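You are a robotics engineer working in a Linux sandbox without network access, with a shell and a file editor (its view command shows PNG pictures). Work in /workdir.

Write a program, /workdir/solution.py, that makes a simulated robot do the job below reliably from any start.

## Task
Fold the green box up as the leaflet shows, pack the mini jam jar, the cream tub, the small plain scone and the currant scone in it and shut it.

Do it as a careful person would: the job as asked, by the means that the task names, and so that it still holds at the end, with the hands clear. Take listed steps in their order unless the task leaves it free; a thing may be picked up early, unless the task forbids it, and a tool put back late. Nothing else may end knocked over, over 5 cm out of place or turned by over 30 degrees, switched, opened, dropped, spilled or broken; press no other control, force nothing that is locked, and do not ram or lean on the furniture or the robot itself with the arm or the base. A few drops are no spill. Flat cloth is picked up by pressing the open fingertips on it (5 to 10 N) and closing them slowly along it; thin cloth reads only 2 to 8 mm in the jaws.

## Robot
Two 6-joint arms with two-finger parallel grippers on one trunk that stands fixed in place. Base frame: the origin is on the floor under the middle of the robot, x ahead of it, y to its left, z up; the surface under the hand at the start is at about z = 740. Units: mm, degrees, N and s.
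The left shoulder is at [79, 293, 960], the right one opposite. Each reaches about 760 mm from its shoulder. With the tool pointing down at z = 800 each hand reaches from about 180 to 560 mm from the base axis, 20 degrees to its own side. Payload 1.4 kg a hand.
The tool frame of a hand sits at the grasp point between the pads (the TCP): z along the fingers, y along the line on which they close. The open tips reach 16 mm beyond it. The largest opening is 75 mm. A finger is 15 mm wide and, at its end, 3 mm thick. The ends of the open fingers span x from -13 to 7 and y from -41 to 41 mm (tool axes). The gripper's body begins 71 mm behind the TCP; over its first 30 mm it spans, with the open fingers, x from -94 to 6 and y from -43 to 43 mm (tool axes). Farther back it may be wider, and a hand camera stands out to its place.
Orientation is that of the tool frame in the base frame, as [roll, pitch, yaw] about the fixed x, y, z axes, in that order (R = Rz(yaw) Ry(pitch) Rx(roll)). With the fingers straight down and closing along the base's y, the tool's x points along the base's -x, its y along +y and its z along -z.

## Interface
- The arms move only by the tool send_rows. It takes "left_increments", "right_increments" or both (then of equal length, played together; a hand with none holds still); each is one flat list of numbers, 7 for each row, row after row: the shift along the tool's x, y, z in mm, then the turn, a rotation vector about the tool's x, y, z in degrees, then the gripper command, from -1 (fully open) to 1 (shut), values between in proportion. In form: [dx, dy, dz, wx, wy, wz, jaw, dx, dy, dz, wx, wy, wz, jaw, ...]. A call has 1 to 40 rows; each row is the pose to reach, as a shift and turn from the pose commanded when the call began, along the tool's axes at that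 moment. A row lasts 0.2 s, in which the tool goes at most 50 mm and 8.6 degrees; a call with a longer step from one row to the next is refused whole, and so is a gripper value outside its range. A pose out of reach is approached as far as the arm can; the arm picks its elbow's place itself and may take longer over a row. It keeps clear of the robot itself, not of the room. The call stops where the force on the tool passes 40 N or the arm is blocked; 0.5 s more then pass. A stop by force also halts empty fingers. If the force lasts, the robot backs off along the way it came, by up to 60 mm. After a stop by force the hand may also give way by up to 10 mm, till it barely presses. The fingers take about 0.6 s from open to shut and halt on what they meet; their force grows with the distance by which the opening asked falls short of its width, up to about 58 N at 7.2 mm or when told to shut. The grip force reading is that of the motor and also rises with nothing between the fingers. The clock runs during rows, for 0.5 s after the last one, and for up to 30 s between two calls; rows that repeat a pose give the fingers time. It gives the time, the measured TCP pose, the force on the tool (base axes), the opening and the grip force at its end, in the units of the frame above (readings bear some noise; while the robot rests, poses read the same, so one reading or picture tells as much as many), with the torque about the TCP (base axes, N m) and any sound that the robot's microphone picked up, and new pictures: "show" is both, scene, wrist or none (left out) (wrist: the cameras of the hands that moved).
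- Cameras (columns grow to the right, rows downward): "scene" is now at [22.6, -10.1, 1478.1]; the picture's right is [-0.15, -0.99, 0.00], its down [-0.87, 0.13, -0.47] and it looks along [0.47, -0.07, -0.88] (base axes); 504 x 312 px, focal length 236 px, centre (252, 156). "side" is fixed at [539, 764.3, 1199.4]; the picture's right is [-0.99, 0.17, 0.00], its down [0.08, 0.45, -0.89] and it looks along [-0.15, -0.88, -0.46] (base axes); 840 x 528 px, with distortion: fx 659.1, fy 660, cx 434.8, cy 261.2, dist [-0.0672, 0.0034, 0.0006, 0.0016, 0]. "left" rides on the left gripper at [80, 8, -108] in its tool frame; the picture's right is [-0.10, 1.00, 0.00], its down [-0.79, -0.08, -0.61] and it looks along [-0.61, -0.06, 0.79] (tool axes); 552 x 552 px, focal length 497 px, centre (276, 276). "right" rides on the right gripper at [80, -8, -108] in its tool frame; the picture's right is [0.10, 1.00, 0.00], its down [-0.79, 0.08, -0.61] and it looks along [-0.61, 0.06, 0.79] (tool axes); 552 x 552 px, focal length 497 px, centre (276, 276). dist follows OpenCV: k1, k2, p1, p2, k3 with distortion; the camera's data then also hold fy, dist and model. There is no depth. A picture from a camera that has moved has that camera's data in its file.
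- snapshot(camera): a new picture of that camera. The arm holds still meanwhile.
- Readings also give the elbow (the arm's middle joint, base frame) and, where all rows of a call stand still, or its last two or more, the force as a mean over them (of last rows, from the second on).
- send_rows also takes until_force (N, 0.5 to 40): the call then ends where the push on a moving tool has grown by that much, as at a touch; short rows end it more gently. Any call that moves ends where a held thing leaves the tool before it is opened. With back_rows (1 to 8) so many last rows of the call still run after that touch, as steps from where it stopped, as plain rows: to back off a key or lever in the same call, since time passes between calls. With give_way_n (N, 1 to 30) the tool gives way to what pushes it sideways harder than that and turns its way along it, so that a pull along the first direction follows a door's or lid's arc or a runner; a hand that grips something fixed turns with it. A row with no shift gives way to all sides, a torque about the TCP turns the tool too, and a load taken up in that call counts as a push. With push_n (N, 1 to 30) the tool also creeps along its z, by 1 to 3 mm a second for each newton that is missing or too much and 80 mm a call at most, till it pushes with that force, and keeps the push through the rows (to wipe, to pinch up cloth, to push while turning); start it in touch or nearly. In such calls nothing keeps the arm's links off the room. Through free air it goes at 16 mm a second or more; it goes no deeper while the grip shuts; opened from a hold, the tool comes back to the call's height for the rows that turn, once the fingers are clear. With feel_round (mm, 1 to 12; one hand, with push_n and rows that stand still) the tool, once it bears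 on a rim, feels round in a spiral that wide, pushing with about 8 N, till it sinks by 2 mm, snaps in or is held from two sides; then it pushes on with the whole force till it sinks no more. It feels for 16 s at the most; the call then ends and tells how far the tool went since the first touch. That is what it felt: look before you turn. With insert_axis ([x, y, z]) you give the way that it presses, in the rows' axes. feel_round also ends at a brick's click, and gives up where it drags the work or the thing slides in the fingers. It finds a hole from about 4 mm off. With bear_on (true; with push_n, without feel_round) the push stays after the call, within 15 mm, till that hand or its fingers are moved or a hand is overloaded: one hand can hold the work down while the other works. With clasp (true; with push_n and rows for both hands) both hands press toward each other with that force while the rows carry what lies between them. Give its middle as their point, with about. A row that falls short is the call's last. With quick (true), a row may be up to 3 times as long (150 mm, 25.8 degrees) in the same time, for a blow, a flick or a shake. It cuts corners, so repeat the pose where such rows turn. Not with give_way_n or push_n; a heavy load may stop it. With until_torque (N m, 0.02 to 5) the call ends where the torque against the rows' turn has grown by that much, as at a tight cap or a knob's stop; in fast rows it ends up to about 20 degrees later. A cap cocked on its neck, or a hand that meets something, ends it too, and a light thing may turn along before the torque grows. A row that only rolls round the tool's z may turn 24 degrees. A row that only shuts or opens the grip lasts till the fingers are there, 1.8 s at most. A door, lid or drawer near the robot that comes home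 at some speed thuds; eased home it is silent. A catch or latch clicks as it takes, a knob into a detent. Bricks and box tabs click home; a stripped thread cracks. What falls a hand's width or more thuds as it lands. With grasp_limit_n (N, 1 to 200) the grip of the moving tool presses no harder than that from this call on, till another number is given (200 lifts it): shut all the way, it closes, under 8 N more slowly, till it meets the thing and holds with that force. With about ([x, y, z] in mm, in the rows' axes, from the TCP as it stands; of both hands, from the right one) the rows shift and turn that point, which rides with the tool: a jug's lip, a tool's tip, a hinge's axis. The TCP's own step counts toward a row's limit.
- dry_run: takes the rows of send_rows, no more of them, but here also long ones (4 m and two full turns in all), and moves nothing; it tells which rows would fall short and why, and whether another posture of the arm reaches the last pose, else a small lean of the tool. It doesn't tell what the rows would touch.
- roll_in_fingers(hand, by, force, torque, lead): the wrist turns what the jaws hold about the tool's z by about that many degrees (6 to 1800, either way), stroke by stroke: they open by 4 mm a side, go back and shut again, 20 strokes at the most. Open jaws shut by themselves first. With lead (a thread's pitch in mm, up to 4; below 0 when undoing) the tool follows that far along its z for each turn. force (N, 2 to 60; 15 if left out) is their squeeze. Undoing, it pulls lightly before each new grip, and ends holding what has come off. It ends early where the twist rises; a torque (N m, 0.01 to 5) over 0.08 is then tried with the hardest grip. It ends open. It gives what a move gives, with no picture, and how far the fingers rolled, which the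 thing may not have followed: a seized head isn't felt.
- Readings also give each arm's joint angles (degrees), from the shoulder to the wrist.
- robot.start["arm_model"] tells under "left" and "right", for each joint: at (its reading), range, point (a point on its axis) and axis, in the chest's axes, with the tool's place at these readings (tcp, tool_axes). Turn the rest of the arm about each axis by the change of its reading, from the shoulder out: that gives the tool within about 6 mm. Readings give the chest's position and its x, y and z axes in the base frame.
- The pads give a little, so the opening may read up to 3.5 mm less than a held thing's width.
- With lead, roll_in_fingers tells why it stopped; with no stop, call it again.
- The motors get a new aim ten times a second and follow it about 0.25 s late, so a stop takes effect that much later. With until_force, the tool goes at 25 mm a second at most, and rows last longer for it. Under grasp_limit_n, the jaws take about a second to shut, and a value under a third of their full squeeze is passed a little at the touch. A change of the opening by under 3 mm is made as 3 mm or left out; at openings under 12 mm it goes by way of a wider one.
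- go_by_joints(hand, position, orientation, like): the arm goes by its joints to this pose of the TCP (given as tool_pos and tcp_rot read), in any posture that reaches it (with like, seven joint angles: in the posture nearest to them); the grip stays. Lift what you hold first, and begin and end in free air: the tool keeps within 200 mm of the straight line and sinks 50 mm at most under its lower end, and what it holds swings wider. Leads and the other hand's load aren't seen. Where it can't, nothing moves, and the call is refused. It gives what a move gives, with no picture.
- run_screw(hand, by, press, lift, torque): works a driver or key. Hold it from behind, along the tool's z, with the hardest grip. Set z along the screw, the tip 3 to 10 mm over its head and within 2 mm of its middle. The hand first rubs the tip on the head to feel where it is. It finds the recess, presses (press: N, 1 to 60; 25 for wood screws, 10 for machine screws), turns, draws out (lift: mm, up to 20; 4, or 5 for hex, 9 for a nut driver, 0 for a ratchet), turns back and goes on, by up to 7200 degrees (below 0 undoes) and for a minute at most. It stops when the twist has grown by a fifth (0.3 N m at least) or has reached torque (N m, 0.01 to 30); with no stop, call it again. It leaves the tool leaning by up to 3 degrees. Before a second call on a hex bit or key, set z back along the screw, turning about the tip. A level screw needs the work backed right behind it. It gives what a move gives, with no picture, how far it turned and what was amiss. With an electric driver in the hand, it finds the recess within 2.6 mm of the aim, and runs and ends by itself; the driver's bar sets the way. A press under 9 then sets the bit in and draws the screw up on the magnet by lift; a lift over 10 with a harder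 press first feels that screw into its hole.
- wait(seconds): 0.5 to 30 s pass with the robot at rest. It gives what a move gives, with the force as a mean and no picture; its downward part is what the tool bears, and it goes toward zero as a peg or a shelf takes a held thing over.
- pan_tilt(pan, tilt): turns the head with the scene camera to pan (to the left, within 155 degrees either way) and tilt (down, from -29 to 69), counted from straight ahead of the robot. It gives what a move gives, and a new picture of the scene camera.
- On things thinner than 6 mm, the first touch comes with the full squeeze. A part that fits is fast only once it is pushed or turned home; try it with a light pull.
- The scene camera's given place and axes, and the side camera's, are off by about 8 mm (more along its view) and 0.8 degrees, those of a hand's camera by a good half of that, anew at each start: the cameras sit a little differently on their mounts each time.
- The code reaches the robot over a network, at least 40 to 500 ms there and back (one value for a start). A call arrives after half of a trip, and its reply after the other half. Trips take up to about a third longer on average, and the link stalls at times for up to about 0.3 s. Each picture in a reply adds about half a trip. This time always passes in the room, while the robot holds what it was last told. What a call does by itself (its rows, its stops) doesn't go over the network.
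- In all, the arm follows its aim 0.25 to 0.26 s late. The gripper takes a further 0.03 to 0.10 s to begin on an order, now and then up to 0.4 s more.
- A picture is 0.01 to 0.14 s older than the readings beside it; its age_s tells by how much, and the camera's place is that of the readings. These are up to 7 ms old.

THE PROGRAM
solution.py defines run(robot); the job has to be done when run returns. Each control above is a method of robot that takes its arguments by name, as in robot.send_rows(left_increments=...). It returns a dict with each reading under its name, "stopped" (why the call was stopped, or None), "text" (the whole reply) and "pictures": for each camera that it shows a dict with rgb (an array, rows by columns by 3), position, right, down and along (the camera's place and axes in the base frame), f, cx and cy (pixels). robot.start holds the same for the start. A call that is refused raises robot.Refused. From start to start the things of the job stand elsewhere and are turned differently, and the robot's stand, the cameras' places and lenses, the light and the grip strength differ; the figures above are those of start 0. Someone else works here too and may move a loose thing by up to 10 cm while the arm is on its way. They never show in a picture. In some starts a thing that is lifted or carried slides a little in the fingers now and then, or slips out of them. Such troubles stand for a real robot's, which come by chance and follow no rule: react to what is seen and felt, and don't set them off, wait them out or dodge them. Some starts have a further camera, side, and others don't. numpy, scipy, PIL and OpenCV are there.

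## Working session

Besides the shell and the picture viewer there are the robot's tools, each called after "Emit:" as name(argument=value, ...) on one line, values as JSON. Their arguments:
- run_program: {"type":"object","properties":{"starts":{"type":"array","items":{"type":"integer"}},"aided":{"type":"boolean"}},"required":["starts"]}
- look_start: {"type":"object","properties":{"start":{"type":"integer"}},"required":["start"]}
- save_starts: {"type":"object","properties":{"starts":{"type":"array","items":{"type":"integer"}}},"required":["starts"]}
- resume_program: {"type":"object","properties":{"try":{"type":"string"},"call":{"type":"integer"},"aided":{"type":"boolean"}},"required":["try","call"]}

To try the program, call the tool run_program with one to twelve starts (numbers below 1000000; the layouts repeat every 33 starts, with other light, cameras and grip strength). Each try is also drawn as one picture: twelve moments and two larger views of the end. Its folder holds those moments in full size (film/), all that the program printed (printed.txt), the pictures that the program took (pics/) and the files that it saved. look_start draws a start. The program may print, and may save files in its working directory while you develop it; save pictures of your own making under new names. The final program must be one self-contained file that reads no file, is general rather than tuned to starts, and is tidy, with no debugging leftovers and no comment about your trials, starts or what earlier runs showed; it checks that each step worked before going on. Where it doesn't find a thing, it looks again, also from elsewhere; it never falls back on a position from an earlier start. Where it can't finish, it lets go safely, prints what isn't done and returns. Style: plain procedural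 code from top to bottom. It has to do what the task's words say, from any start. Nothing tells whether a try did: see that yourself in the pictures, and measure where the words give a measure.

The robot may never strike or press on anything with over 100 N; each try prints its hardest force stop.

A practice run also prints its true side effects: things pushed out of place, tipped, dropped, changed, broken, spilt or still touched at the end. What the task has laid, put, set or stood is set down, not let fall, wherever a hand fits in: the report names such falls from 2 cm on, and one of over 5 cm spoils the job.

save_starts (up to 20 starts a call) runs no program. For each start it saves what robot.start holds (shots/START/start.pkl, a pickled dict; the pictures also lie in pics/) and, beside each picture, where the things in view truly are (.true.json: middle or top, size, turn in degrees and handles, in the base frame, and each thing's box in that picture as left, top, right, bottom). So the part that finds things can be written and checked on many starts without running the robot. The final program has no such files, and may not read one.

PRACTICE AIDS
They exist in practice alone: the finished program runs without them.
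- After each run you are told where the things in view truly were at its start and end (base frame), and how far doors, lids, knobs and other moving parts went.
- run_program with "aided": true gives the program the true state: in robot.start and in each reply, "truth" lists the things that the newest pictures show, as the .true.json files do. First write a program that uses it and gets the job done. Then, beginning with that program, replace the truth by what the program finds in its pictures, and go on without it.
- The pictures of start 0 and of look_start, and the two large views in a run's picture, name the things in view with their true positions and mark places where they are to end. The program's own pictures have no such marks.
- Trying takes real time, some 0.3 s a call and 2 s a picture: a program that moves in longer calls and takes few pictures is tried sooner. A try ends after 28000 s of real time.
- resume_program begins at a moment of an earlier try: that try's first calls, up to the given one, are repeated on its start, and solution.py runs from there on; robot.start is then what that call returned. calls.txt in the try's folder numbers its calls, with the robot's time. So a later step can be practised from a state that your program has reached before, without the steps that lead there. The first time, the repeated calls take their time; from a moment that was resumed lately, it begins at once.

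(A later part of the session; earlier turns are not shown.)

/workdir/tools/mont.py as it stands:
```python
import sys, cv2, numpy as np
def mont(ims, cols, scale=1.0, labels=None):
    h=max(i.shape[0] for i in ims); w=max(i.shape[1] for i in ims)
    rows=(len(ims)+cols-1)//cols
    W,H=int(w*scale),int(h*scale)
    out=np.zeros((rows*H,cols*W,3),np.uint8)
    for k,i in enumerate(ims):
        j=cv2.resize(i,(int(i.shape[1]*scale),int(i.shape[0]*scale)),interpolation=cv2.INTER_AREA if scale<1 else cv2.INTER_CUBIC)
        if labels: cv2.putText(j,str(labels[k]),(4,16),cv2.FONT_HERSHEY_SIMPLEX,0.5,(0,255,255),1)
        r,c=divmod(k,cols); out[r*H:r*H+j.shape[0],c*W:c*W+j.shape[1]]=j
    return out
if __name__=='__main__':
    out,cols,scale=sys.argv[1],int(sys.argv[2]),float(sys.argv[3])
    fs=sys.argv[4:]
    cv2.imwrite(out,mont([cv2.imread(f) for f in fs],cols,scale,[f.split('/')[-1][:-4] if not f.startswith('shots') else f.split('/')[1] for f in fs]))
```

View /workdir/view/a.png

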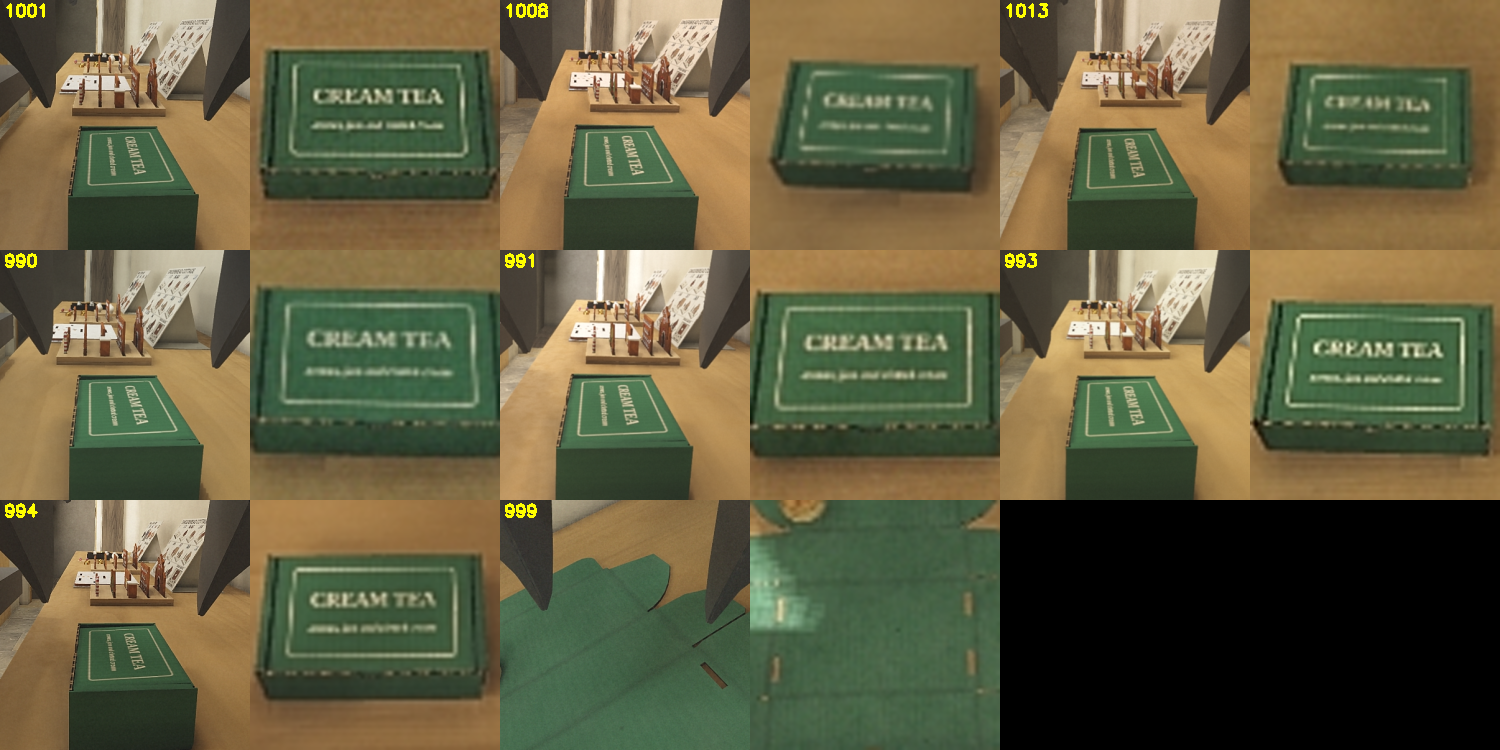

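```bash
cd /workdir && rm -f view/a.png && python3 tools/mont.py view/a.png 2 1.5 runs/097_start999/pics/036_scene.png runs/097_start999/pics/037_scene.png runs/097_start999/pics/038_scene.png runs/097_start999/pics/039_scene.png; cat src/a_base.py src/e_find.py
```

```text
"""Fold the flat mailer box, pack the four cream-tea things in it and shut it.

Lengths are in mm and angles in degrees. The work is done in the table frame: x to the robot's
right, y ahead of it, z up from the table top. The box frame has its origin in the middle of the
box's floor, x toward its right side wall and y toward its lid.
"""
import re
from types import SimpleNamespace

import cv2
import numpy as np
from scipy import ndimage
from scipy.optimize import lsq_linear
from scipy.spatial.transform import Rotation

HANDS = ("left", "right")
SIDE = {"left": -1, "right": 1}
OTHER = {"left": "right", "right": "left"}
TABLE_AXES = np.array([[0.0, -1, 0], [1, 0, 0], [0, 0, 1]])
TABLE_ORIGIN = np.array([0.0, 0, 740])
X, Y, Z = np.eye(3)

S = SimpleNamespace()


class Failed(Exception):
    """A step could not be done."""


def turn(vector):
    """Rotation matrix of a rotation vector."""
    return cv2.Rodrigues(np.radians(np.array(vector, float)))[0]


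def turn_vector(matrix):
    return Rotation.from_matrix(matrix).as_rotvec(degrees=True)


def turned(point, angle):
    """A point of the plane, turned about the origin."""
    return np.asarray(point, float) @ turn(Z * angle)[:2, :2].T


def sin(angle):
    return np.sin(np.radians(angle))


def cos(angle):
    return np.cos(np.radians(angle))


def wrap(angle):
    return (angle + 180) % 360 - 180


# ---------------------------------------------------------------- seeing the table

# Radius and height of each kind of thing, the height of its coloured top, and the grip for it.
KINDS = {"jar": (21.5, 42, 38, 20), "tub": (26, 35, 33, 10), "scone": (24.5, 36, 30, 4)}
THINGS = {"jar": "jar", "tub": "tub", "first scone": "scone", "second scone": "scone"}
CELL = 4.0
TABLE = np.stack(np.meshgrid(np.arange(-700, 700, CELL), np.arange(100, 900, CELL)), -1)


def disc(radius, cell):
    steps = np.arange(-int(radius / cell) - 1, int(radius / cell) + 2) * cell
    return np.clip((radius - np.hypot(*np.meshgrid(steps, steps))) / cell + 0.5, 0, 1).astype(np.float32)


def summed(image, kernel):
    return cv2.filter2D(np.float32(image), -1, kernel, borderType=cv2.BORDER_CONSTANT)


def plan_view(shot, places, z):
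    """A picture laid out at a height: its red and its yellow beyond the wood's, and what shows."""
    pixels = project(shot, np.dstack([places, np.full(places.shape[:2], z)]))
    blur = 2 / (places[0, 1, 0] - places[0, 0, 0])
    red, green, blue = (cv2.GaussianBlur(sample(shot.smooth[..., k], pixels, 100), (0, 0), blur)
                        for k in range(3))
    red, yellow, seen = np.log(red / green), np.log(green / blue), sample(shot.hidden, pixels, 1) == 0
    wood = seen & (red > 0.08) & (red < 0.42) & (yellow > 0.28)
    tint = (np.median(red[wood]), np.median(yellow[wood])) if wood.mean() > 0.1 else (0.25, 0.5)
    view = SimpleNamespace(red=red - tint[0], yellow=yellow - tint[1], seen=seen)
    view.wood = seen & (abs(view.red + 0.04) < 0.11) & (abs(view.yellow) < 0.15)
    view.card = seen & (sample(shot.green, pixels) > 0.13) & (view.yellow > -0.5)
    return view


def thing_scores(shot, kind, places):
    """How well the top of a thing of this kind fits at each place, and how cluttered it is there."""
    radius, _, top, _ = KINDS[kind]
    cell = places[0, 1, 0] - places[0, 0, 0]
    view = plan_view(shot, places, top)
    if kind == "tub":
        match = np.clip((-view.red - view.yellow - 0.85) / 0.15, 0, 1)
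    elif kind == "jar":
        match = np.clip((view.red - view.yellow - 0.2) / 0.15, 0, 1) * (view.red > -0.06)
    else:
        plain = view.wood & (view.red > -0.06)
        around = summed(view.red * plain, disc(80, cell)) / (summed(plain, disc(80, cell)) + 1)
        match = np.clip((view.red - around - 0.01) / 0.06, 0, 1) * (view.yellow > -0.13) * (view.red < 0.3)
        radius -= 3
    match = match * view.seen
    clutter = view.seen & ~view.wood & (summed(view.card, disc(7, cell)) < 0.5)

    def share(image, inner, outer, least):
        parts = [summed(a, disc(outer, cell)) - (summed(a, disc(inner, cell)) if inner else 0)
                 for a in (image, view.seen)]
        return parts[0] / np.maximum(parts[1], least * np.pi * (outer ** 2 - inner ** 2) / cell ** 2)

    return (share(match, 0, radius, 0.7) - share(match, radius + 3, radius + 16, 0.5),
            share(clutter, radius + 22, radius + 50, 0.5))


def spot_things(shot, kind, places, count, least):
    """The best places for so many things of a kind."""
    (fit, clutter), found = thing_scores(shot, kind, places), []
    scores = fit - (0.8 if shot.camera == "scene" else 0.3) * clutter
    while len(found) < count and scores.max() > least:
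        away = np.linalg.norm(places - places[np.unravel_index(scores.argmax(), scores.shape)], axis=2)
        weights = np.maximum(fit - 0.85 * fit[away < 15].max(), 0) * (away < 15)
        found.append(np.tensordot(weights, places) / weights.sum())
        scores[away < 42] = 0
    return found


def find_blank(shot):
    """The place and turn at which the flat blank covers the picture's green best, and how well."""
    view = plan_view(shot, TABLE, CARD)
    green = np.where(view.card, 1.0, -1.0 * view.seen)
    steps = np.arange(-81, 82) * CELL
    square, best = np.stack(np.meshgrid(steps, steps), -1), (0, None)
    for yaw in range(-180, 180, 3):
        shape = np.float32(panel_at(turned(square, -yaw)) >= 0)
        scores = summed(green, shape) / shape.sum()
        if scores.max() > best[0]:
            best = (scores.max(), (*TABLE[np.unravel_index(scores.argmax(), scores.shape)], yaw))
    return best


def on_blank(places, box, margin):
    """Which cells of the table's map lie within a margin of the flat blank."""
    inside = panel_at(turned(places - box[:2], -box[2])) >= 0
    return ndimage.distance_transform_edt(~inside) * CELL < margin


def map_room(shot):
    """Map how far each place is from the table's edges and from whatever else stands on it."""
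    view = plan_view(shot, TABLE, 0)
    free = view.wood | on_blank(TABLE, S.x[BOX], 16)
    for place in S.things.values():
        shadow = shot.eye[:2] + (place - shot.eye[:2]) * shot.eye[2] / (shot.eye[2] - 20)
        free |= np.linalg.norm(TABLE - shadow, axis=2) < 52
    taken = ndimage.binary_opening(~free, np.ones((2, 2)))
    taken = ndimage.binary_closing(np.pad(taken, 9, "edge"), disc(28, CELL) > 0.5)[9:-9, 9:-9]
    S.floor_room = ndimage.distance_transform_edt(~taken) * CELL
    front = int(np.percentile(np.argmax(~taken[:, 100:250], axis=0), 70))
    S.table_front = TABLE[front, 0, 1]
    S.table_end = TABLE[0, -1, 0] - CELL * np.median(np.argmax(~taken[front + 8:front + 70, ::-1], axis=1))
    taken[:front + 8] = False
    S.air_room = ndimage.distance_transform_edt(~(taken & ~ndimage.binary_dilation(~view.seen))) * CELL


def room(distances, places):
    cells = (np.asarray(places)[..., :2] - TABLE[0, 0]) / CELL
    return ndimage.map_coordinates(distances, [cells[..., 1:], cells[..., :1]], order=1, mode="nearest")[..., 0]
```

View /workdir/view/a.png

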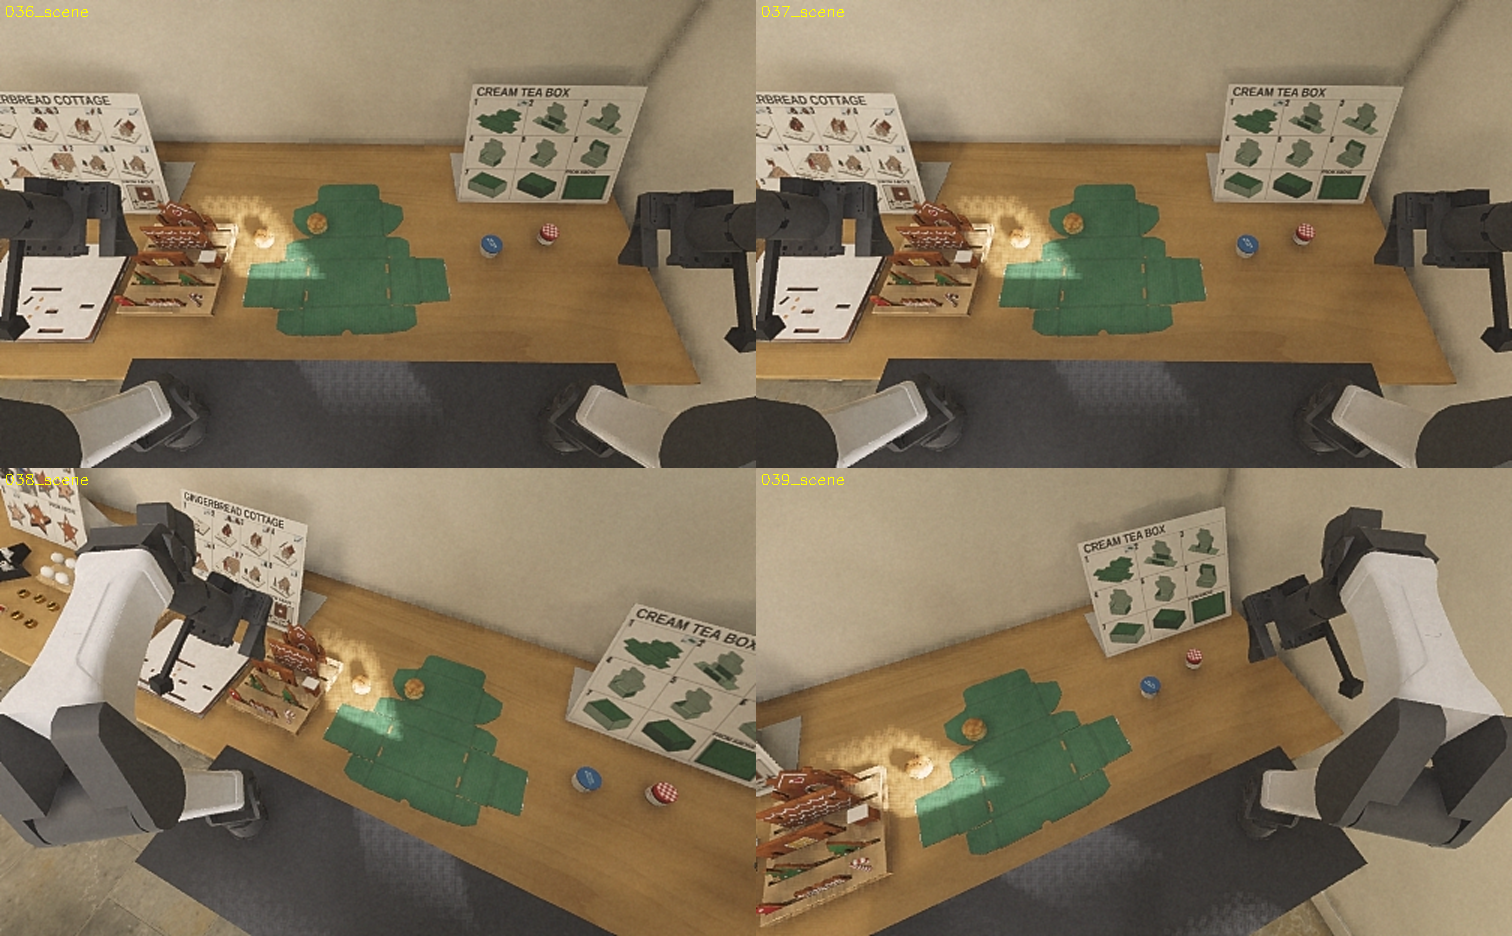

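```bash
cd /workdir && cat src/b_model.py src/c_move.py
```

```text
# ---------------------------------------------------------------- the blank

CARD = 3.0
WALL_Y, WALL_HIGH, LID_Y, TUCK_Y = 61.5, 65.8, 127.3, 247.5
EAR_X, SIDE_X, TOP_X, INNER_X, EDGE_X, WING_X = 99.6, 103.3, 169.3, 176.0, 237.9, 91.3


def mirrored(outline, x=-1, y=1):
    return [(x * a, y * b) for a, b in reversed(outline)]


def whole(half, x=-1, y=1):
    return half + mirrored(half, x, y)


def make_panels():
    """Name -> parent, a point and the axis of its crease, and its outline on the flat blank."""
    ear = [(EAR_X, 64.2), (151, 64.2), (155.4, 68), (155.4, 110), (128, 123.3), (EAR_X, 125)]
    wing = [(WING_X, 129.5), (105, 133), (117, 140.3), (132, 156), (147.4, 181), (147.4, 221),
            (WING_X, 240)]
    tuck = [(87, TUCK_Y), (87, 288), (84, 297.5), (77, 304.5), (67, 307.8)]
    front = [(0, -117), (7, -119), (10.5, -127), (EAR_X, -127), (EAR_X, -WALL_Y)]
    panels = {
        "floor": (None, (0, WALL_Y), -X, whole([(SIDE_X, -WALL_Y), (SIDE_X, WALL_Y)])),
        "front": ("floor", (0, -WALL_Y), -X, front + mirrored(front[1:])),
        "back": ("floor", (0, WALL_Y), X, whole([(EAR_X, WALL_Y), (EAR_X, LID_Y)])),
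        "lid": ("back", (0, LID_Y), X, whole([(WING_X, LID_Y), (WING_X, TUCK_Y)])),
        "tuck": ("lid", (0, TUCK_Y), X, whole(tuck)),
    }
    for hand, s in SIDE.items():
        for name, parent, x, outline in (
                ("outer", "floor", SIDE_X, whole([(SIDE_X, -62.5), (TOP_X, -62.5)], 1, -1)),
                ("top", hand + " outer", TOP_X, whole([(TOP_X, -59), (INNER_X, -58.7)], 1, -1)),
                ("inner", hand + " top", INNER_X, whole([(INNER_X, -58.7), (EDGE_X, -55.8)], 1, -1)),
                ("front ear", "front", EAR_X, mirrored(ear, 1, -1)),
                ("back ear", "back", EAR_X, ear),
                ("wing", "lid", WING_X, wing)):
            panels[f"{hand} {name}"] = (parent, (s * x, 0), -s * Y,
                                        outline if s > 0 else mirrored(outline))
    return panels


PANELS = make_panels()
NAMES = list(PANELS)
SLOTS = [[(x, y), (x, y + 25.5), (x + 5.5, y + 25.5), (x + 5.5, y)]
         for x in (-98.5, 93) for y in (-45, 19.5)]


def make_blank_map():
    """Picture of the flat blank, 2 pixels a mm, that holds each panel's number plus one."""
    image = np.zeros((1300, 1300), np.uint8)
    shapes = [(k + 1, PANELS[name][3]) for k, name in enumerate(NAMES)] + [(0, s) for s in SLOTS]
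    for value, outline in shapes:
        cv2.fillPoly(image, [np.int32((np.array(outline) + 325) * 16)], value, shift=3)
    return image


BLANK_MAP = make_blank_map()


def panel_at(points):
    """Number of the panel at each point of the flat blank, -1 where there is none."""
    cell = np.clip(np.round((points[..., :2] + 325) * 2), 0, 1299).astype(int)
    return BLANK_MAP[cell[..., 1], cell[..., 0]].astype(int) - 1


def make_edges():
    """Points along all panels' edges: panel, place, outward normal, and whether the edge is cut."""
    shapes = [(k, PANELS[name][3]) for k, name in enumerate(NAMES)] + [(0, s) for s in SLOTS]
    rows = []
    for k, outline in shapes:
        corners = np.array(outline, float)
        for a, b in zip(corners, np.roll(corners, -1, 0)):
            length = np.linalg.norm(b - a)
            count = int(length / 4.5)
            normal = np.array([b[1] - a[1], a[0] - b[0]]) / length
            rows += [(k, *(a + (b - a) * (i + 0.5) / count), 0, *normal, 0) for i in range(count)]
    rows = np.array(rows)
    rows = rows[(abs(rows[:, 1]) < EDGE_X - 0.5) | (abs(abs(rows[:, 2]) - 32) > 12)]
    cut = panel_at(rows[:, 1:4] + rows[:, 4:7]) < 0
    return rows[:, 0].astype(int), rows[:, 1:4], rows[:, 4:7], cut


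EDGE_PANEL, EDGE_POINT, EDGE_NORMAL, EDGE_CUT = make_edges()

# The estimate is one vector: each arm's errors, the head camera's, the box's place, its creases.
# The floor's "crease" is its tilt against the table: the blank can rock back on its lid.
ARM = {"left": 0, "right": 32}
HEAD = slice(64, 70)
BOX = slice(70, 73)
CREASE = {name: 73 + k for k, name in enumerate(NAMES)}
SIZE = 73 + len(NAMES)


def panel_frames(x):
    """Rotation and shift that take each panel's middle plane from the flat blank to the table."""
    frames = {None: (turn(Z * x[BOX][2]), np.array([*x[BOX][:2], CARD / 2]))}
    for name in NAMES:
        parent, point, axis, _ = PANELS[name]
        point = np.array([*point, 0.0])
        rotation, shift = frames[parent]
        fold = turn(axis * x[CREASE[name]])
        frames[name] = (rotation @ fold, shift + rotation @ (point - fold @ point))
    return np.array([frames[name][0] for name in NAMES]), np.array([frames[name][1] for name in NAMES])


def carries(name, child):
    """Whether folding the crease of one panel moves the other."""
    return child is not None and (name == child or carries(name, PANELS[child][0]))


CARRIED = {name: np.array([carries(name, child) for child in NAMES]) for name in CREASE}


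def crease(name):
    return S.x[CREASE[name]]


def expect(index, value=None, spread=0.0, afresh=False):
    """Tell the estimate that some of its entries may have changed."""
    index = np.atleast_1d(np.arange(SIZE)[index])
    if afresh:
        S.cov[index] = 0
        S.cov[:, index] = 0
    if value is not None:
        S.x[index] = value
    S.cov[index, index] += np.square(spread)


def expect_crease(name, angle, spread):
    expect(CREASE[name], angle, spread, afresh=True)


# ---------------------------------------------------------------- the arms

JOINTS = [0, 1, 3, 4, 5, 6]
STIFFNESS = np.array([80, 80, 80, 10, 10, 10]) * 1000.0
FRICTION_LAG = np.array([0.27, 0.7, 0.57, 0.42, 0.47, 0.42])
SERVO_BIAS = np.array([0, 0, -0.2, 0.05, 0, 0])
BACKLASH = np.array([0.17, 0.05, 0.03, 0.07, 0.04, 0.06])
# Spread of an arm's errors: joint zeros, the six links, the stand's tilt, the camera's mount.
ARM_SPREAD = np.r_[0.8, 0.8, 0.8, 2.2, 1.8, 3, [6] * 3, [2] * 15, 0.4, 0.4, 3.5, 2, 5, [0.3] * 3]
STRAIGHTEST_ELBOW = 22
PLATFORM_Y, PLATFORM_HIGH = 160, 125
FINGERS_DOWN = np.array([[0.0, -1, 0], [-1, 0, 0], [0, 0, -1]])


def read_pose(hand):
    place = TABLE_AXES @ (np.array(S.reply[hand + "_tool_pos"]) - TABLE_ORIGIN)
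    axes = Rotation.from_euler("xyz", S.reply[hand + "_tcp_rot"], degrees=True).as_matrix()
    return place, TABLE_AXES @ axes


def make_arm(hand):
    model = S.reply["arm_model"][hand]
    chest = np.array(S.reply["chest position"]) - TABLE_ORIGIN
    axes = np.array(model["axis"])[JOINTS] @ TABLE_AXES.T
    points = (np.r_[np.array(model["point"])[JOINTS], [model["tcp"]]] + chest) @ TABLE_AXES.T
    limits = np.array(model["range"])[JOINTS]
    limits[2, 0] = STRAIGHTEST_ELBOW
    return SimpleNamespace(
        zero=np.array(model["at"])[JOINTS], limits=limits,
        axes=axes / np.linalg.norm(axes, axis=1)[:, None], links=np.diff(points, axis=0, prepend=0),
        tool=Rotation.from_matrix(TABLE_AXES @ np.array(model["tool_axes"]).T).as_matrix(),
        way=np.zeros(6), mount=None, sightings=[], mounted=False, unsure=False)


def chain(hand, joints, errors=np.zeros(32)):
    """The tool's place and axes at these joint angles, and each joint's point, axis and frame."""
    arm = S.arm[hand]
    frame, place = turn([*errors[24:26], 0]), arm.links[0] + errors[6:9]
    points, axes, frames = [], [], []
    for i in range(6):
        points.append(place)
        axes.append(frame @ arm.axes[i])
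        frame = frame @ turn(arm.axes[i] * (joints[i] + errors[i] - arm.zero[i]))
        frames.append(frame)
        place = place + frame @ (arm.links[i + 1] + (errors[9 + 3 * i:12 + 3 * i] if i < 5 else 0))
    return place, frame @ arm.tool, np.array(points), np.array(axes), frames


def arm_errors(hand, x=None):
    return (S.x if x is None else x)[ARM[hand]:ARM[hand] + 32]


def joint_margin(hand, joints):
    limits = S.arm[hand].limits
    return min((joints - limits[:, 0]).min(), (limits[:, 1] - joints).min())


def solve_joints(hand, place, axes, joints, errors=np.zeros(32)):
    """Joint angles for a tool pose, and how far the nearest one is from its limit."""
    for _ in range(40):
        got_place, got_axes, points, joint_axes, _ = chain(hand, joints, errors)
        miss = np.r_[place - got_place, 3.5 * turn_vector(axes @ got_axes.T)]
        if abs(miss).max() < 0.1:
            return joints, joint_margin(hand, joints)
        slope = np.r_[np.radians(np.cross(joint_axes, got_place - points)).T, 3.5 * joint_axes.T]
        step = np.linalg.solve(slope.T @ slope + 0.005 * np.eye(6), slope.T @ miss)
        joints = joints + step * min(1, 20 / abs(step).max())
    return joints, -99.0


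def read_joints(hand):
    rough = np.array(S.reply[hand + "_joint angles"])[JOINTS]
    return solve_joints(hand, *read_pose(hand), rough)[0]


def link_angles(hand):
    return read_joints(hand) - BACKLASH * S.arm[hand].way


def true_pose(hand):
    return chain(hand, link_angles(hand), arm_errors(hand))[:2]


def body_spheres(hand, joints, gap):
    """The gripper, its camera, the wrist and the forearm as rows of centre and radius."""
    place, axes, points, _, _ = chain(hand, joints, arm_errors(hand))
    rods = [((-43, 0, -95), (-43, 0, -175), 31), ((-10, 0, -112), (70, 0, -112), 10),
            ((87, 0, -112), (87, 0, -112), 24)]
    for s in (-1, 1):
        y = s * gap / 2
        rods += [((2, y + s * 2, 11), (0, y + s * 5, -12), 6),
                 ((-4, y + s * 9, -26), (-4, y + s * 12, -50), 12),
                 ((-12, y + s * 4, -2), (-42, y + s * 8, -33), 7),
                 ((-28, y + s * 11, -45), (-84, y + s * 11, -58), 12),
                 ((-10, s * 22, -72), (-80, s * 22, -72), 20)]
    rods = [(place + axes @ a, place + axes @ b, r) for a, b, r in rods]
    wrist = place + axes @ (-43, 0, -168)
    housing = wrist + (points[4] - wrist) * 72 / np.linalg.norm(points[4] - wrist)
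    rods += [(wrist, housing, 32), (housing, points[3], 34), (points[3], points[2], 36),
             (points[2], points[1], 36)]
    return np.array([(*c, r) for a, b, r in rods
                     for c in np.linspace(a, b, int(np.linalg.norm(b - a) / r) + 2)])


def platform_room(spheres):
    """How far a hand and its forearm are from the platform that the robot stands on."""
    beyond = np.maximum(spheres[:-7, 1:3] - (PLATFORM_Y, PLATFORM_HIGH), 0)
    return (np.linalg.norm(beyond, axis=1) - spheres[:-7, 3]).min()


# ---------------------------------------------------------------- moving

def pose(x, y, z, yaw=0, lean=(0, 0), gap=0, finger=0, push=(0, 0, 0), bear=0):
    """A hand's pose. At yaw 0 its camera is toward the robot and its jaws close along x; lean tips
    its body toward x and y. The place is that of the middle between the fingertips, or with finger
    1 or -1 that of the inner edge of the fingertip that is on the right or left at yaw 0.
    push is the force in N with which that point is to bear on what it meets there, or with bear the
    point that lies so far up the fingers."""
    return np.array([x, y, z, yaw, *lean, gap, finger, *push, bear], float)


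def pose_of(point, axes, gap=0, finger=0, push=(0, 0, 0), bear=0):
    """The pose with the tool's axes as given."""
    up = -axes[:, 2]
    lean = up[:2] * np.degrees(np.arccos(min(up[2], 1))) / max(np.linalg.norm(up[:2]), 1e-9)
    level = turn([lean[1], -lean[0], 0]) @ axes
    yaw = np.degrees(np.arctan2(level[0, 0], -level[1, 0]))
    return pose(*point, yaw, lean, gap, finger, push, bear)


def changed(p, shift=(0, 0, 0), z=None, gap=None, push=(0, 0, 0)):
    p = p.copy()
    p[:3] += shift
    p[8:11] = push
    p[2], p[6] = p[2] if z is None else z, p[6] if gap is None else gap
    return p


def on_box(p):
    """A pose given in the box frame, in the table frame."""
    x, y, yaw = S.x[BOX]
    return np.r_[turned(p[:2], yaw) + (x, y), p[2], p[3] + yaw, turned(p[4:6], yaw), p[6:8],
                 turned(p[8:10], yaw), p[10:]]


def to_box(point):
    return np.r_[turned(point[:2] - S.x[BOX][:2], -S.x[BOX][2]), point[2:3]]


def tip_offset(p):
    return np.array([2, -p[7] * p[6] / 2, 16])


def tool_pose(p):
    axes = turn([-p[5], p[4], 0]) @ turn(Z * p[3]) @ FINGERS_DOWN
    return p[:3] - axes @ tip_offset(p), axes


def tip(hand):
    """Where the point of the hand that its last pose named has truly got to."""
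    place, axes = true_pose(hand)
    return place + axes @ tip_offset(S.arm[hand].goal)


def joints_for(hand, p, near=None):
    if near is None:
        out = p[:2] - S.arm[hand].links[0][:2]
        heading = -SIDE[hand] * np.degrees(np.arctan2(out[0], out[1]))
        near = np.array([heading, 30, 90, 60, 90, 0.0])
        near[5] = heading - SIDE[hand] * p[3]
    return solve_joints(hand, *tool_pose(p), near, arm_errors(hand))


def nearest_joints(hand, p, near):
    """Joint angles for a pose. Where their limits do not allow it, the tool's turn gives way."""
    joints, margin = joints_for(hand, p, near)
    if margin > 3:
        return joints
    low, high = S.arm[hand].limits.T + [[3], [-3]]
    joints, axes = np.clip(near, low, high), tool_pose(p)[1]
    for _ in range(30):
        place, got_axes, points, joint_axes, _ = chain(hand, joints, arm_errors(hand))
        place = place + got_axes @ tip_offset(p)
        miss = np.r_[p[:3] - place, 0.3 * turn_vector(axes @ got_axes.T), np.zeros(6)]
        slope = np.r_[np.radians(np.cross(joint_axes, place - points)).T, 0.3 * joint_axes.T, 0.1 * np.eye(6)]
        step = lsq_linear(slope, miss, (np.maximum(low - joints, -10), np.minimum(high - joints, 10)), "bvls").x
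        joints = joints + step
        if abs(step).max() < 0.03:
            break
    note_bend(hand, p, miss)  #DEV
    if np.linalg.norm(miss[:3]) > 6:
        raise Failed(f"the {hand} hand does not reach {p[:3].round()}")
    return joints


def reaches(hand, *poses, margin=4):
    return all(joints_for(hand, p)[1] > margin for p in poses)


def hand_spheres(hand, p):
    return body_spheres(hand, joints_for(hand, p)[0], p[6])


def hands_apart(left, right):
    """How near the two arms come to each other in these poses."""
    a, b = hand_spheres("left", left), hand_spheres("right", right)
    return (np.linalg.norm(a[:, None, :3] - b[:, :3], axis=2) - a[:, 3:] - b[:, 3]).min()


def call(name, **arguments):
    reply = getattr(S.robot, name)(**arguments)
    S.calls += 1  #DEV
    note_truth(reply)  #DEV
    if "left_tool_pos" in reply:
        S.reply = reply
    return reply


def jump(hand, p):
    """Go by the joints through free air. This also fixes the pose that later rows start from."""
    arm = S.arm[hand]
    joints = joints_for(hand, p)[0]
    place, axes = chain(hand, joints)[:2]
    angles = Rotation.from_matrix(TABLE_AXES.T @ axes).as_euler("xyz", degrees=True)
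    call("go_by_joints", hand=hand, position=(TABLE_AXES.T @ place + TABLE_ORIGIN).tolist(),
         orientation=angles.tolist(), like=np.insert(joints, 2, 0).tolist())
    arm.way = np.sign(joints - arm.joints)
    arm.command, arm.joints, arm.goal, arm.unsure = (place, axes), joints, changed(p, gap=arm.goal[6]), False


def plan_rows(hand, poses, step, spin):
    """Rows along straight lines through the poses, led so as to make up for the joints' friction.
    Fast ones slow down at the end, or the soft arm would swing."""
    arm = S.arm[hand]
    here, joints, way, rows = arm.goal, arm.joints, arm.way, []
    for number, there in enumerate(poses):
        (a, a_axes), (b, b_axes) = tool_pose(here), tool_pose(there)
        swing = np.linalg.norm(turn_vector(b_axes @ a_axes.T))
        length = np.linalg.norm(b - a) + 2.5 * np.linalg.norm(there[8:11] - here[8:11])
        count = int(max(length / step, max(swing, abs(there[3] - here[3])) / spin)) + 1
        slowing = number == len(poses) - 1 and length > 30 and step > 19
        for share in 1 - np.linspace(1, 0, count * (1 + slowing) + 1)[1:] ** (1 + slowing):
            p = here + (there - here) * share
            solved = nearest_joints(hand, p, joints)
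            points, axes = chain(hand, solved, arm_errors(hand))[2:4]
            levers = p[:3] - p[11] * tool_pose(p)[1][:, 2] - points
            solved = solved + np.degrees(np.cross(axes, levers) @ p[8:11] / STIFFNESS)
            solved = np.clip(solved, arm.limits[:, 0] + 1.5, arm.limits[:, 1] - 1.5)
            way, joints = np.clip(way + (solved - joints) / 0.1, -1, 1), solved
            command = chain(hand, joints + SERVO_BIAS + (FRICTION_LAG + BACKLASH) * way)[:2]
            last = rows[-1][0] if rows else arm.command
            shift, swing = command[0] - last[0], turn_vector(command[1] @ last[1].T)
            parts = int(max(np.linalg.norm(shift) / 49, np.linalg.norm(swing) / 8.5)) + 1
            rows += [((last[0] + shift * i / parts, turn(swing * i / parts) @ last[1]), p, joints, way, number)
                     for i in range(1, parts + 1)]
        here = there
        note_room(hand, there)  #DEV
    return rows


def move_both(paths, step=30, spin=6, again=True, **options):
    """Play a path for each named hand. If a bump stops the robot, go on once more, slowly.
    Returns whether the paths were played to their ends."""
    plans = {hand: plan_rows(hand, poses, step, spin) for hand, poses in paths.items()}
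    total = max(map(len, plans.values()))
    for first in range(0, total, 40):
        arguments = {}
        for hand, rows in plans.items():
            arm, numbers = S.arm[hand], []
            place, axes = arm.command
            for k in range(first, min(first + 40, total)):
                arm.command, arm.goal, arm.joints, arm.way, _ = rows[min(k, len(rows) - 1)]
                numbers += [*(arm.command[0] - place) @ axes, *turn_vector(axes.T @ arm.command[1]),
                            np.clip(1 - arm.goal[6] / 37.5, -1, 1)]
            arguments[hand + "_increments"] = [float(n) for n in numbers]
        reply = call("send_rows", **arguments, **options)
        early = re.search(r"(stopped in|as far as the arm can:) row (\d+)", reply["text"])
        if early or reply["stopped"]:
            log("STOP", where(), reply["stopped"], [l for l in reply["text"].split("\n") if "short" in l])  #DEV
            rest_of = {}
            for hand, rows in plans.items():
                arm, row = S.arm[hand], rows[min(first + int(early[2]) if early else total, len(rows)) - 1]
                arm.command, arm.goal, arm.joints, arm.way, number = row
                arm.unsure, rest_of[hand] = True, paths[hand][number:]
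            if reply["stopped"]:
                recover(plans)
            return bool(reply["stopped"]) and again and move_both(rest_of, step / 2, spin, False, **options)
    note_move(plans)  #DEV
    return True


def recover(moving):
    """A stop makes both arms forget what they were told. A hand that held still takes up its push again."""
    goals = {hand: here(hand) for hand in HANDS}
    for hand in HANDS:
        take_stock(hand)
        S.arm[hand].unsure = True
    for hand, p in goals.items():
        if hand not in moving and p[8:11].any():
            move(hand, p, step=8, again=False)


def move(hand, *poses, **options):
    return move_both({hand: poses}, **options)


def give(hand):
    """The matrix of how many mm the point of the hand yields for each newton."""
    points, axes = chain(hand, S.arm[hand].joints)[2:4]
    levers = np.cross(axes, here(hand)[:3] - points)
    return levers.T @ (levers / STIFFNESS[:, None])


def steer(hand, poses, most=4):
    """Go through poses against a load, adding to their push what it takes to get there.
    Returns False where something holds the hand back."""
    extra = np.zeros(3)
    for p in poses:
        for _ in range(3):
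            move(hand, changed(p, push=p[8:11] + extra), step=8)
            lag = p[:3] - tip(hand)
            state(hand, (p[8:11].round(1), extra.round(1))); peek("", hand)  #DEV
            extra = np.clip(extra + 0.6 * np.linalg.solve(give(hand) + np.eye(3), lag), -most, most)
            if np.linalg.norm(lag) < 4.5:
                break
        if np.linalg.norm(lag) > 21:
            return False
    return True


def sweep(hand, pose_at, angle, end, force, rise=0.05, most=9, stride=13):
    """Push a panel round from one angle to another. The arm is soft, so it is told both the place
    and the push, which grows by the rise for each degree and by what the hand still lags.
    Returns the last push."""
    for _ in range(int((end - angle) / stride) + 6):
        goal = min(angle + stride, end)
        p, way = pose_at(goal), (pose_at(goal + 0.5) - pose_at(goal - 0.5))[:3]
        pace = np.linalg.norm(way)
        way, force = way / pace, min(force + rise * (goal - angle), most)
        if not move(hand, changed(p, push=p[8:11] + way * force), step=14):
            break
        lag = (p[:3] - tip(hand)) @ way
        log("sweep", round(goal), "lag", round(lag, 1), "force", round(force, 1), to_box(tip(hand)))  #DEV
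        angle = goal - lag / pace
        if angle > end - 3 or (goal, force) == (end, most):
            break
        force = np.clip(force + 0.7 * lag / (way @ give(hand) @ way), 0, most)
    return force


def take_stock(hand):
    """Take the pose that the arm reads for the one it was last told."""
    arm = S.arm[hand]
    place, axes = true_pose(hand)
    arm.goal = pose_of(place + axes @ tip_offset(arm.goal), axes, *arm.goal[6:8])
    arm.command, arm.joints = read_pose(hand), read_joints(hand)


def here(hand):
    return S.arm[hand].goal.copy()


def set_up(robot):
    S.robot, S.reply = robot, robot.start
    S.calls = 0  #DEV
    S.x = np.zeros(SIZE)
    S.cov = np.diag(np.r_[ARM_SPREAD, ARM_SPREAD, [8] * 3, [0.8] * 3, np.zeros(SIZE - 70)] ** 2)
    S.arm = {hand: make_arm(hand) for hand in HANDS}
    S.things, S.packed, S.held = {}, [], None
    for hand, arm in S.arm.items():
        arm.goal = pose(0, 0, 0, gap=75)
        take_stock(hand)
        place, axes = read_pose(hand)
        eye, view = given_camera(S.reply["pictures"][hand])
        arm.mount = ((eye - place) @ axes, axes.T @ view)
```

```bash
cd /workdir && cat src/d_see.py
```

```text
# ---------------------------------------------------------------- seeing the box

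def given_camera(picture):
    view = Rotation.from_matrix(np.array([picture[k] for k in ("right", "down", "along")]).T)
    return TABLE_AXES @ (np.array(picture["position"]) - TABLE_ORIGIN), TABLE_AXES @ view.as_matrix()


def project(shot, points):
    local = (points - shot.eye) @ shot.view
    return local[..., :2] / np.maximum(local[..., 2:], 1) * shot.f + shot.centre


def rays(shot, pixels):
    flat = (np.asarray(pixels, float) - shot.centre) / shot.f
    return np.concatenate([flat, np.ones_like(flat[..., :1])], -1) @ shot.view.T


def sample(image, pixels, outside=0.0):
    return ndimage.map_coordinates(image, [pixels[..., 1] - 0.5, pixels[..., 0] - 0.5], np.float32,
                                   order=1, cval=outside)


def aim_camera(shot):
    """Set a picture's camera by the estimate, and how its place and turn depend on the estimate."""
    slope = np.zeros((6, SIZE))
    if shot.camera == "scene":
        shot.eye, shot.view = shot.given[0] + S.x[HEAD][:3], turn(S.x[HEAD][3:]) @ shot.given[1]
        slope[:, HEAD] = np.eye(6)
    else:
        errors, (offset, view) = arm_errors(shot.camera), S.arm[shot.camera].mount
        place, axes, points, joint_axes, frames = chain(shot.camera, shot.joints, errors)
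        shot.eye, shot.view = place + axes @ (offset + errors[26:29]), axes @ turn(errors[29:]) @ view
        turns = np.r_[joint_axes, [X, Y]]
        shifts = np.radians(np.cross(turns, shot.eye - np.r_[points, points[:1], points[:1]]))
        own = slope[:, ARM[shot.camera]:ARM[shot.camera] + 32]
        own[:, [0, 1, 2, 3, 4, 5, 24, 25]] = np.c_[shifts, turns].T
        own[:3, 6:24] = np.hstack([np.eye(3), *frames[:5]])
        own[:3, 26:29] = own[3:, 29:] = axes
    shot.slope = slope


def cover(shot, mask, spheres):
    depths = (spheres[:, :3] - shot.eye) @ shot.view[:, 2]
    for centre, radius, depth in zip(project(shot, spheres[:, :3]), spheres[:, 3], depths):
        if depth > radius and abs(centre).max() < 3000:
            stretch = np.sqrt(1 + np.sum(((centre - shot.centre) / shot.f) ** 2))
            cv2.circle(mask, np.int32(centre).tolist(), int(radius * shot.f / depth * stretch), 1, -1)


def robot_mask(shot):
    """Where the robot's own parts hide the table in a picture."""
    mask = np.zeros(shot.rgb.shape[:2], np.uint8)
    for hand in HANDS:
        gap = S.reply[hand + "_finger_gap"]
        if hand != shot.camera:
            cover(shot, mask, body_spheres(hand, link_angles(hand), gap) + (0, 0, 0, 6))
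            continue
        place, axes = true_pose(hand)
        parts = [[(8, y, z) for y in (-47, 47) for z in (-64, -80)] + [(-94, -47, -64), (-94, 47, -64)]]
        for s in (-1, 1):
            parts.append([(x, s * (gap / 2 + y), z) for x, thick, z in
                          ((8, 3, 16), (-5, 3, 16), (8, 25, -50), (8, 25, -66), (-94, 25, -50))
                          for y in (0, thick)])
        for part in parts:
            hull = cv2.convexHull(np.int32(project(shot, place + np.array(part) @ axes.T)))
            cv2.fillConvexPoly(mask, hull, 1)
            cv2.polylines(mask, [hull], True, 1, 14 if S.arm[hand].mounted else 50)
    return mask


def steady_picture(camera):
    """A picture taken once the arm has stopped swinging, which takes longer when it is stretched out."""
    if camera != "scene" and read_joints(camera)[2] < 65:
        call("wait", seconds=1.2)
    for _ in range(6):
        picture = call("snapshot", camera=camera)["pictures"][camera]
        if camera == "scene":
            break
        place, axes = read_pose(camera)
        if np.linalg.norm(place + axes @ S.arm[camera].mount[0] - given_camera(picture)[0]) < 1.8:
            break
        log("unsteady", np.linalg.norm(place + axes @ S.arm[camera].mount[0] - given_camera(picture)[0]))  #DEV
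        call("wait", seconds=0.8)
    return picture


def add_colours(shot):
    shot.smooth = cv2.GaussianBlur(shot.rgb.astype(np.float32), (0, 0), 0.7) + 4
    red, green, blue = shot.smooth.transpose(2, 0, 1)
    shot.green = np.log(green / np.maximum(red, 0.9 * blue))
    shot.contrast = (green - red) / cv2.GaussianBlur(green, (0, 0), 8)


def take(camera, picture=None):
    """A new picture with its camera, its greenness and what hides parts of it."""
    picture = picture or steady_picture(camera)
    shot = SimpleNamespace(camera=camera, rgb=np.asarray(picture["rgb"]), f=picture["f"],
                           centre=np.array([picture["cx"], picture["cy"]]), given=given_camera(picture),
                           joints=None if camera == "scene" else link_angles(camera))
    aim_camera(shot)
    add_colours(shot)
    shot.hidden = robot_mask(shot)
    return shot


def cast(eye, directions, frames):
    """How many lengths of each direction it is from the eye to each panel's nearer face."""
    rotations, shifts = frames
    starts = np.einsum("ki,kij->kj", eye - shifts, rotations)[:, None]
    ways = directions @ rotations
    reach = (np.sign(starts[..., 2]) * CARD / 2 - starts[..., 2]) / (ways[..., 2] + 1e-9)
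    hit = panel_at(starts + ways * reach[..., None]) == np.arange(len(NAMES))[:, None]
    return np.where(hit & (reach > 0), reach, np.inf)


def visible_edges(shot, frames):
    """The edge points that should show as a border of green: panels, points, pixels, normals."""
    rotations, shifts = frames[0][EDGE_PANEL], frames[1][EDGE_PANEL]
    middle = np.einsum("nij,nj->ni", rotations, EDGE_POINT) + shifts
    outward = np.einsum("nij,nj->ni", rotations, EDGE_NORMAL)
    face = rotations[:, :, 2] * np.sign(np.sum((shot.eye - middle) * rotations[:, :, 2], 1))[:, None]
    points = middle + face * CARD / 2
    pixels = project(shot, points)
    along = project(shot, points + np.cross(face, outward)) - pixels
    normals = along[:, ::-1] * (1, -1) / (np.linalg.norm(along, axis=1)[:, None] + 1e-9)
    spread = np.sum((project(shot, points + outward) - pixels) * normals, 1)
    normals *= np.sign(spread)[:, None]
    cut_width = np.sum((project(shot, points - face * CARD) - pixels) * normals, 1)
    depth = (points - shot.eye) @ shot.view[:, 2]
    keep = (depth > 30) & (abs(spread) * depth > 0.15 * shot.f) & (sample(shot.hidden, pixels, 1) == 0)
    keep = np.flatnonzero(keep)
    open_view = cast(shot.eye, rays(shot, pixels[keep]), frames).min(0) > depth[keep] - 5
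    beyond = cast(shot.eye, rays(shot, pixels[keep] + 1.5 * normals[keep]), frames).min(0)
    keep = keep[open_view & (np.isinf(beyond) | (EDGE_CUT[keep] & (cut_width[keep] > 2.5)))]
    return EDGE_PANEL[keep], points[keep], pixels[keep], normals[keep]


def edge_slopes(shot, x, frames, panels, points, pixels, normals):
    """How far each edge point moves along its normal with the camera, the box and each crease."""
    depth = (points - shot.eye) @ shot.view[:, 2]
    pull = np.c_[normals, -np.sum(normals * (pixels - shot.centre), 1) / shot.f]
    pull = (pull * (shot.f / depth)[:, None]) @ shot.view.T
    columns = [-pull, -np.radians(np.cross(points - shot.eye, pull)), pull[:, :2],
               np.radians(np.cross(points - (*x[BOX][:2], 0), pull))[:, 2:]]
    for k, name in enumerate(NAMES):
        _, point, axis, _ = PANELS[name]
        arm = points - (frames[0][k] @ (*point, 0) + frames[1][k])
        columns.append(np.radians(np.cross(arm, pull) @ (frames[0][k] @ axis)) * CARRIED[name][panels])
    return np.column_stack(columns)


def find_borders(shot, pixels, normals, ranges):
    """How far along its normal from each pixel green ends; nan where it does not within range."""
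    steps = np.arange(-int(ranges.max()) - 5, int(ranges.max()) + 6)
    line = pixels[:, None] + normals[:, None] * steps[:, None]
    green, contrast = sample(shot.green, line, np.nan), sample(shot.contrast, line, np.nan)
    inside = 2 if shot.camera == "scene" else 3
    fits = (green[:, 5 - inside:-5 - inside] > 0.13) & (np.minimum(green[:, 7:-3], green[:, 9:-1]) < 0.11)
    fits &= (sample(shot.hidden, line, 1)[:, 5:-5] == 0) & (abs(steps[5:-5]) <= ranges[:, None])
    drop = np.nan_to_num(contrast[:, 4:-6] - contrast[:, 6:-4])
    best = (drop * fits * (1 - 0.4 * abs(steps[5:-5]) / ranges[:, None])).argmax(1)
    best, rows = np.clip(best, 1, drop.shape[1] - 2), np.arange(len(pixels))
    before, peak, after = (drop[rows, best + k] for k in (-1, 0, 1))
    fine = np.clip((before - after) / np.minimum(2 * (before - 2 * peak + after), -1e-6), -0.5, 0.5)
    return np.where(fits[rows, best] & (peak > 0.04), steps[5:-5][best] + fine, np.nan)


def fit_box(shot, least=0.55):
    """Correct the whole estimate by the box's edges in a picture. Returns for each panel how many
    of its edge points were met and how many should show, or None where the picture does not fit."""
    link = np.r_[shot.slope, np.eye(SIZE)[BOX.start:]]
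    jitter = np.zeros(len(link))
    jitter[:6] = [0.2] * 3 + [0.03] * 3 if shot.camera == "scene" else [0.6] * 3 + [0.15] * 3
    prior = link @ S.cov @ link.T + np.diag(jitter ** 2)
    eye, view, change, unit = shot.eye, shot.view, np.zeros(len(link)), np.eye(len(link))
    for share in (2.5, 2, 1.5, 1, 0.7, 0.45, 0.3, 0.15, 0.07, 0, 0):
        x = np.r_[S.x[:BOX.start], S.x[BOX.start:] + change[6:]]
        shot.eye, shot.view = eye + change[:3], turn(change[3:6]) @ view
        frames = panel_frames(x)
        panels, points, pixels, normals = visible_edges(shot, frames)
        if len(panels) < 15:
            break
        slopes = edge_slopes(shot, x, frames, panels, points, pixels, normals)
        ranges = np.minimum(share * np.sqrt(np.sum(slopes @ prior * slopes, 1)), 40 * share) + 4
        offsets = find_borders(shot, pixels, normals, ranges)
        found = np.isfinite(offsets)
        slopes, ranges, target = slopes[found], ranges[found], offsets[found] + slopes[found] @ change
        for _ in range(4):
            miss = target - slopes @ change
            weights = 1 / (1 + (4 * miss / ranges) ** 2) / (ranges / 2.5) ** 2
            information = slopes.T @ (slopes * weights[:, None])
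            pull = np.linalg.solve(unit + information @ prior, slopes.T @ (weights * target))
            change = prior @ pull
    met = abs(offsets) < 2.5 if len(panels) >= 15 else np.zeros(0, bool)
    show_fit(shot, pixels, met, change, prior)  #DEV
    if met.sum() < max(15, least * len(met)):
        aim_camera(shot)
        return None
    gain = S.cov @ link.T
    S.x = S.x + gain @ pull
    S.cov = S.cov - gain @ np.linalg.solve(unit + information @ prior, information) @ gain.T
    S.cov = (S.cov + S.cov.T) / 2
    return {name: (met[panels == k].sum(), (panels == k).sum()) for k, name in enumerate(NAMES)}


def find_fingertip(shot, column, row):
    """The pixel of the fingertip that is to be near a pixel, told by the finger's own hue; or None."""
    hue = np.log(shot.smooth[..., ::2] / shot.smooth[..., 1:2])
    root = column + (50 if column > shot.centre[0] else -50)
    own = np.median(hue[row + 120:row + 150, root - 15:root + 15], (0, 1))
    unlike = np.linalg.norm(hue[row - 50:row + 90, column - 60:column + 60] - own, axis=2)
    labels = ndimage.label(ndimage.binary_opening(unlike < np.median(unlike[:60]) / 2, np.ones((4, 4))))[0]
    finger = labels == np.bincount(labels[-1], minlength=2)[1:].argmax() + 1
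    rows, columns = np.nonzero(finger)
    if len(rows) < 600 or not 5 < rows.min() < 100 or not 8 < finger[rows.min() + 8].sum() < 22:
        return None
    return column - 59.5 + columns[rows < rows.min() + 4].mean(), row - 50.3 + rows.min()


def fit_fingertips(shot):
    """Find where a hand's camera sits from its open fingertips, once two pictures agree on them."""
    arm, half = S.arm[shot.camera], S.reply[shot.camera + "_finger_gap"] / 2 + 1.2
    corners = np.array([(7.5, -half, 16), (7.5, half, 16)])

    def seen(errors):
        local = (corners - arm.mount[0] - errors[:3]) @ turn(errors[3:]) @ arm.mount[1]
        return local[:, :2] / local[:, 2:] * shot.f + shot.centre

    found = [find_fingertip(shot, *pixel) for pixel in seen(np.zeros(6)).astype(int)]
    if not all(found):
        return
    agreeing = [other for other in arm.sightings if abs(other - found).max() < 1.6]
    arm.sightings.append(np.array(found))
    if not agreeing:
        return
    found, index = (agreeing[0] + found) / 2, np.arange(26, 32) + ARM[shot.camera]
    for _ in range(2):
        slope = np.array([(seen(S.x[index] + e) - seen(S.x[index])).ravel() for e in np.eye(6)]).T
        gain = S.cov[:, index] @ slope.T
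        gain = gain @ np.linalg.inv(slope @ gain[index] + 1.5 * np.eye(4))
        S.x = S.x + gain @ (found - seen(S.x[index])).ravel()
        S.cov = S.cov - gain @ slope @ S.cov[index]
    log("fingertips", shot.camera, np.ravel(found), (found - seen(S.x[index])).ravel(), S.x[index])  #DEV
    arm.mounted = True
    aim_camera(shot)
    shot.hidden = robot_mask(shot)
```

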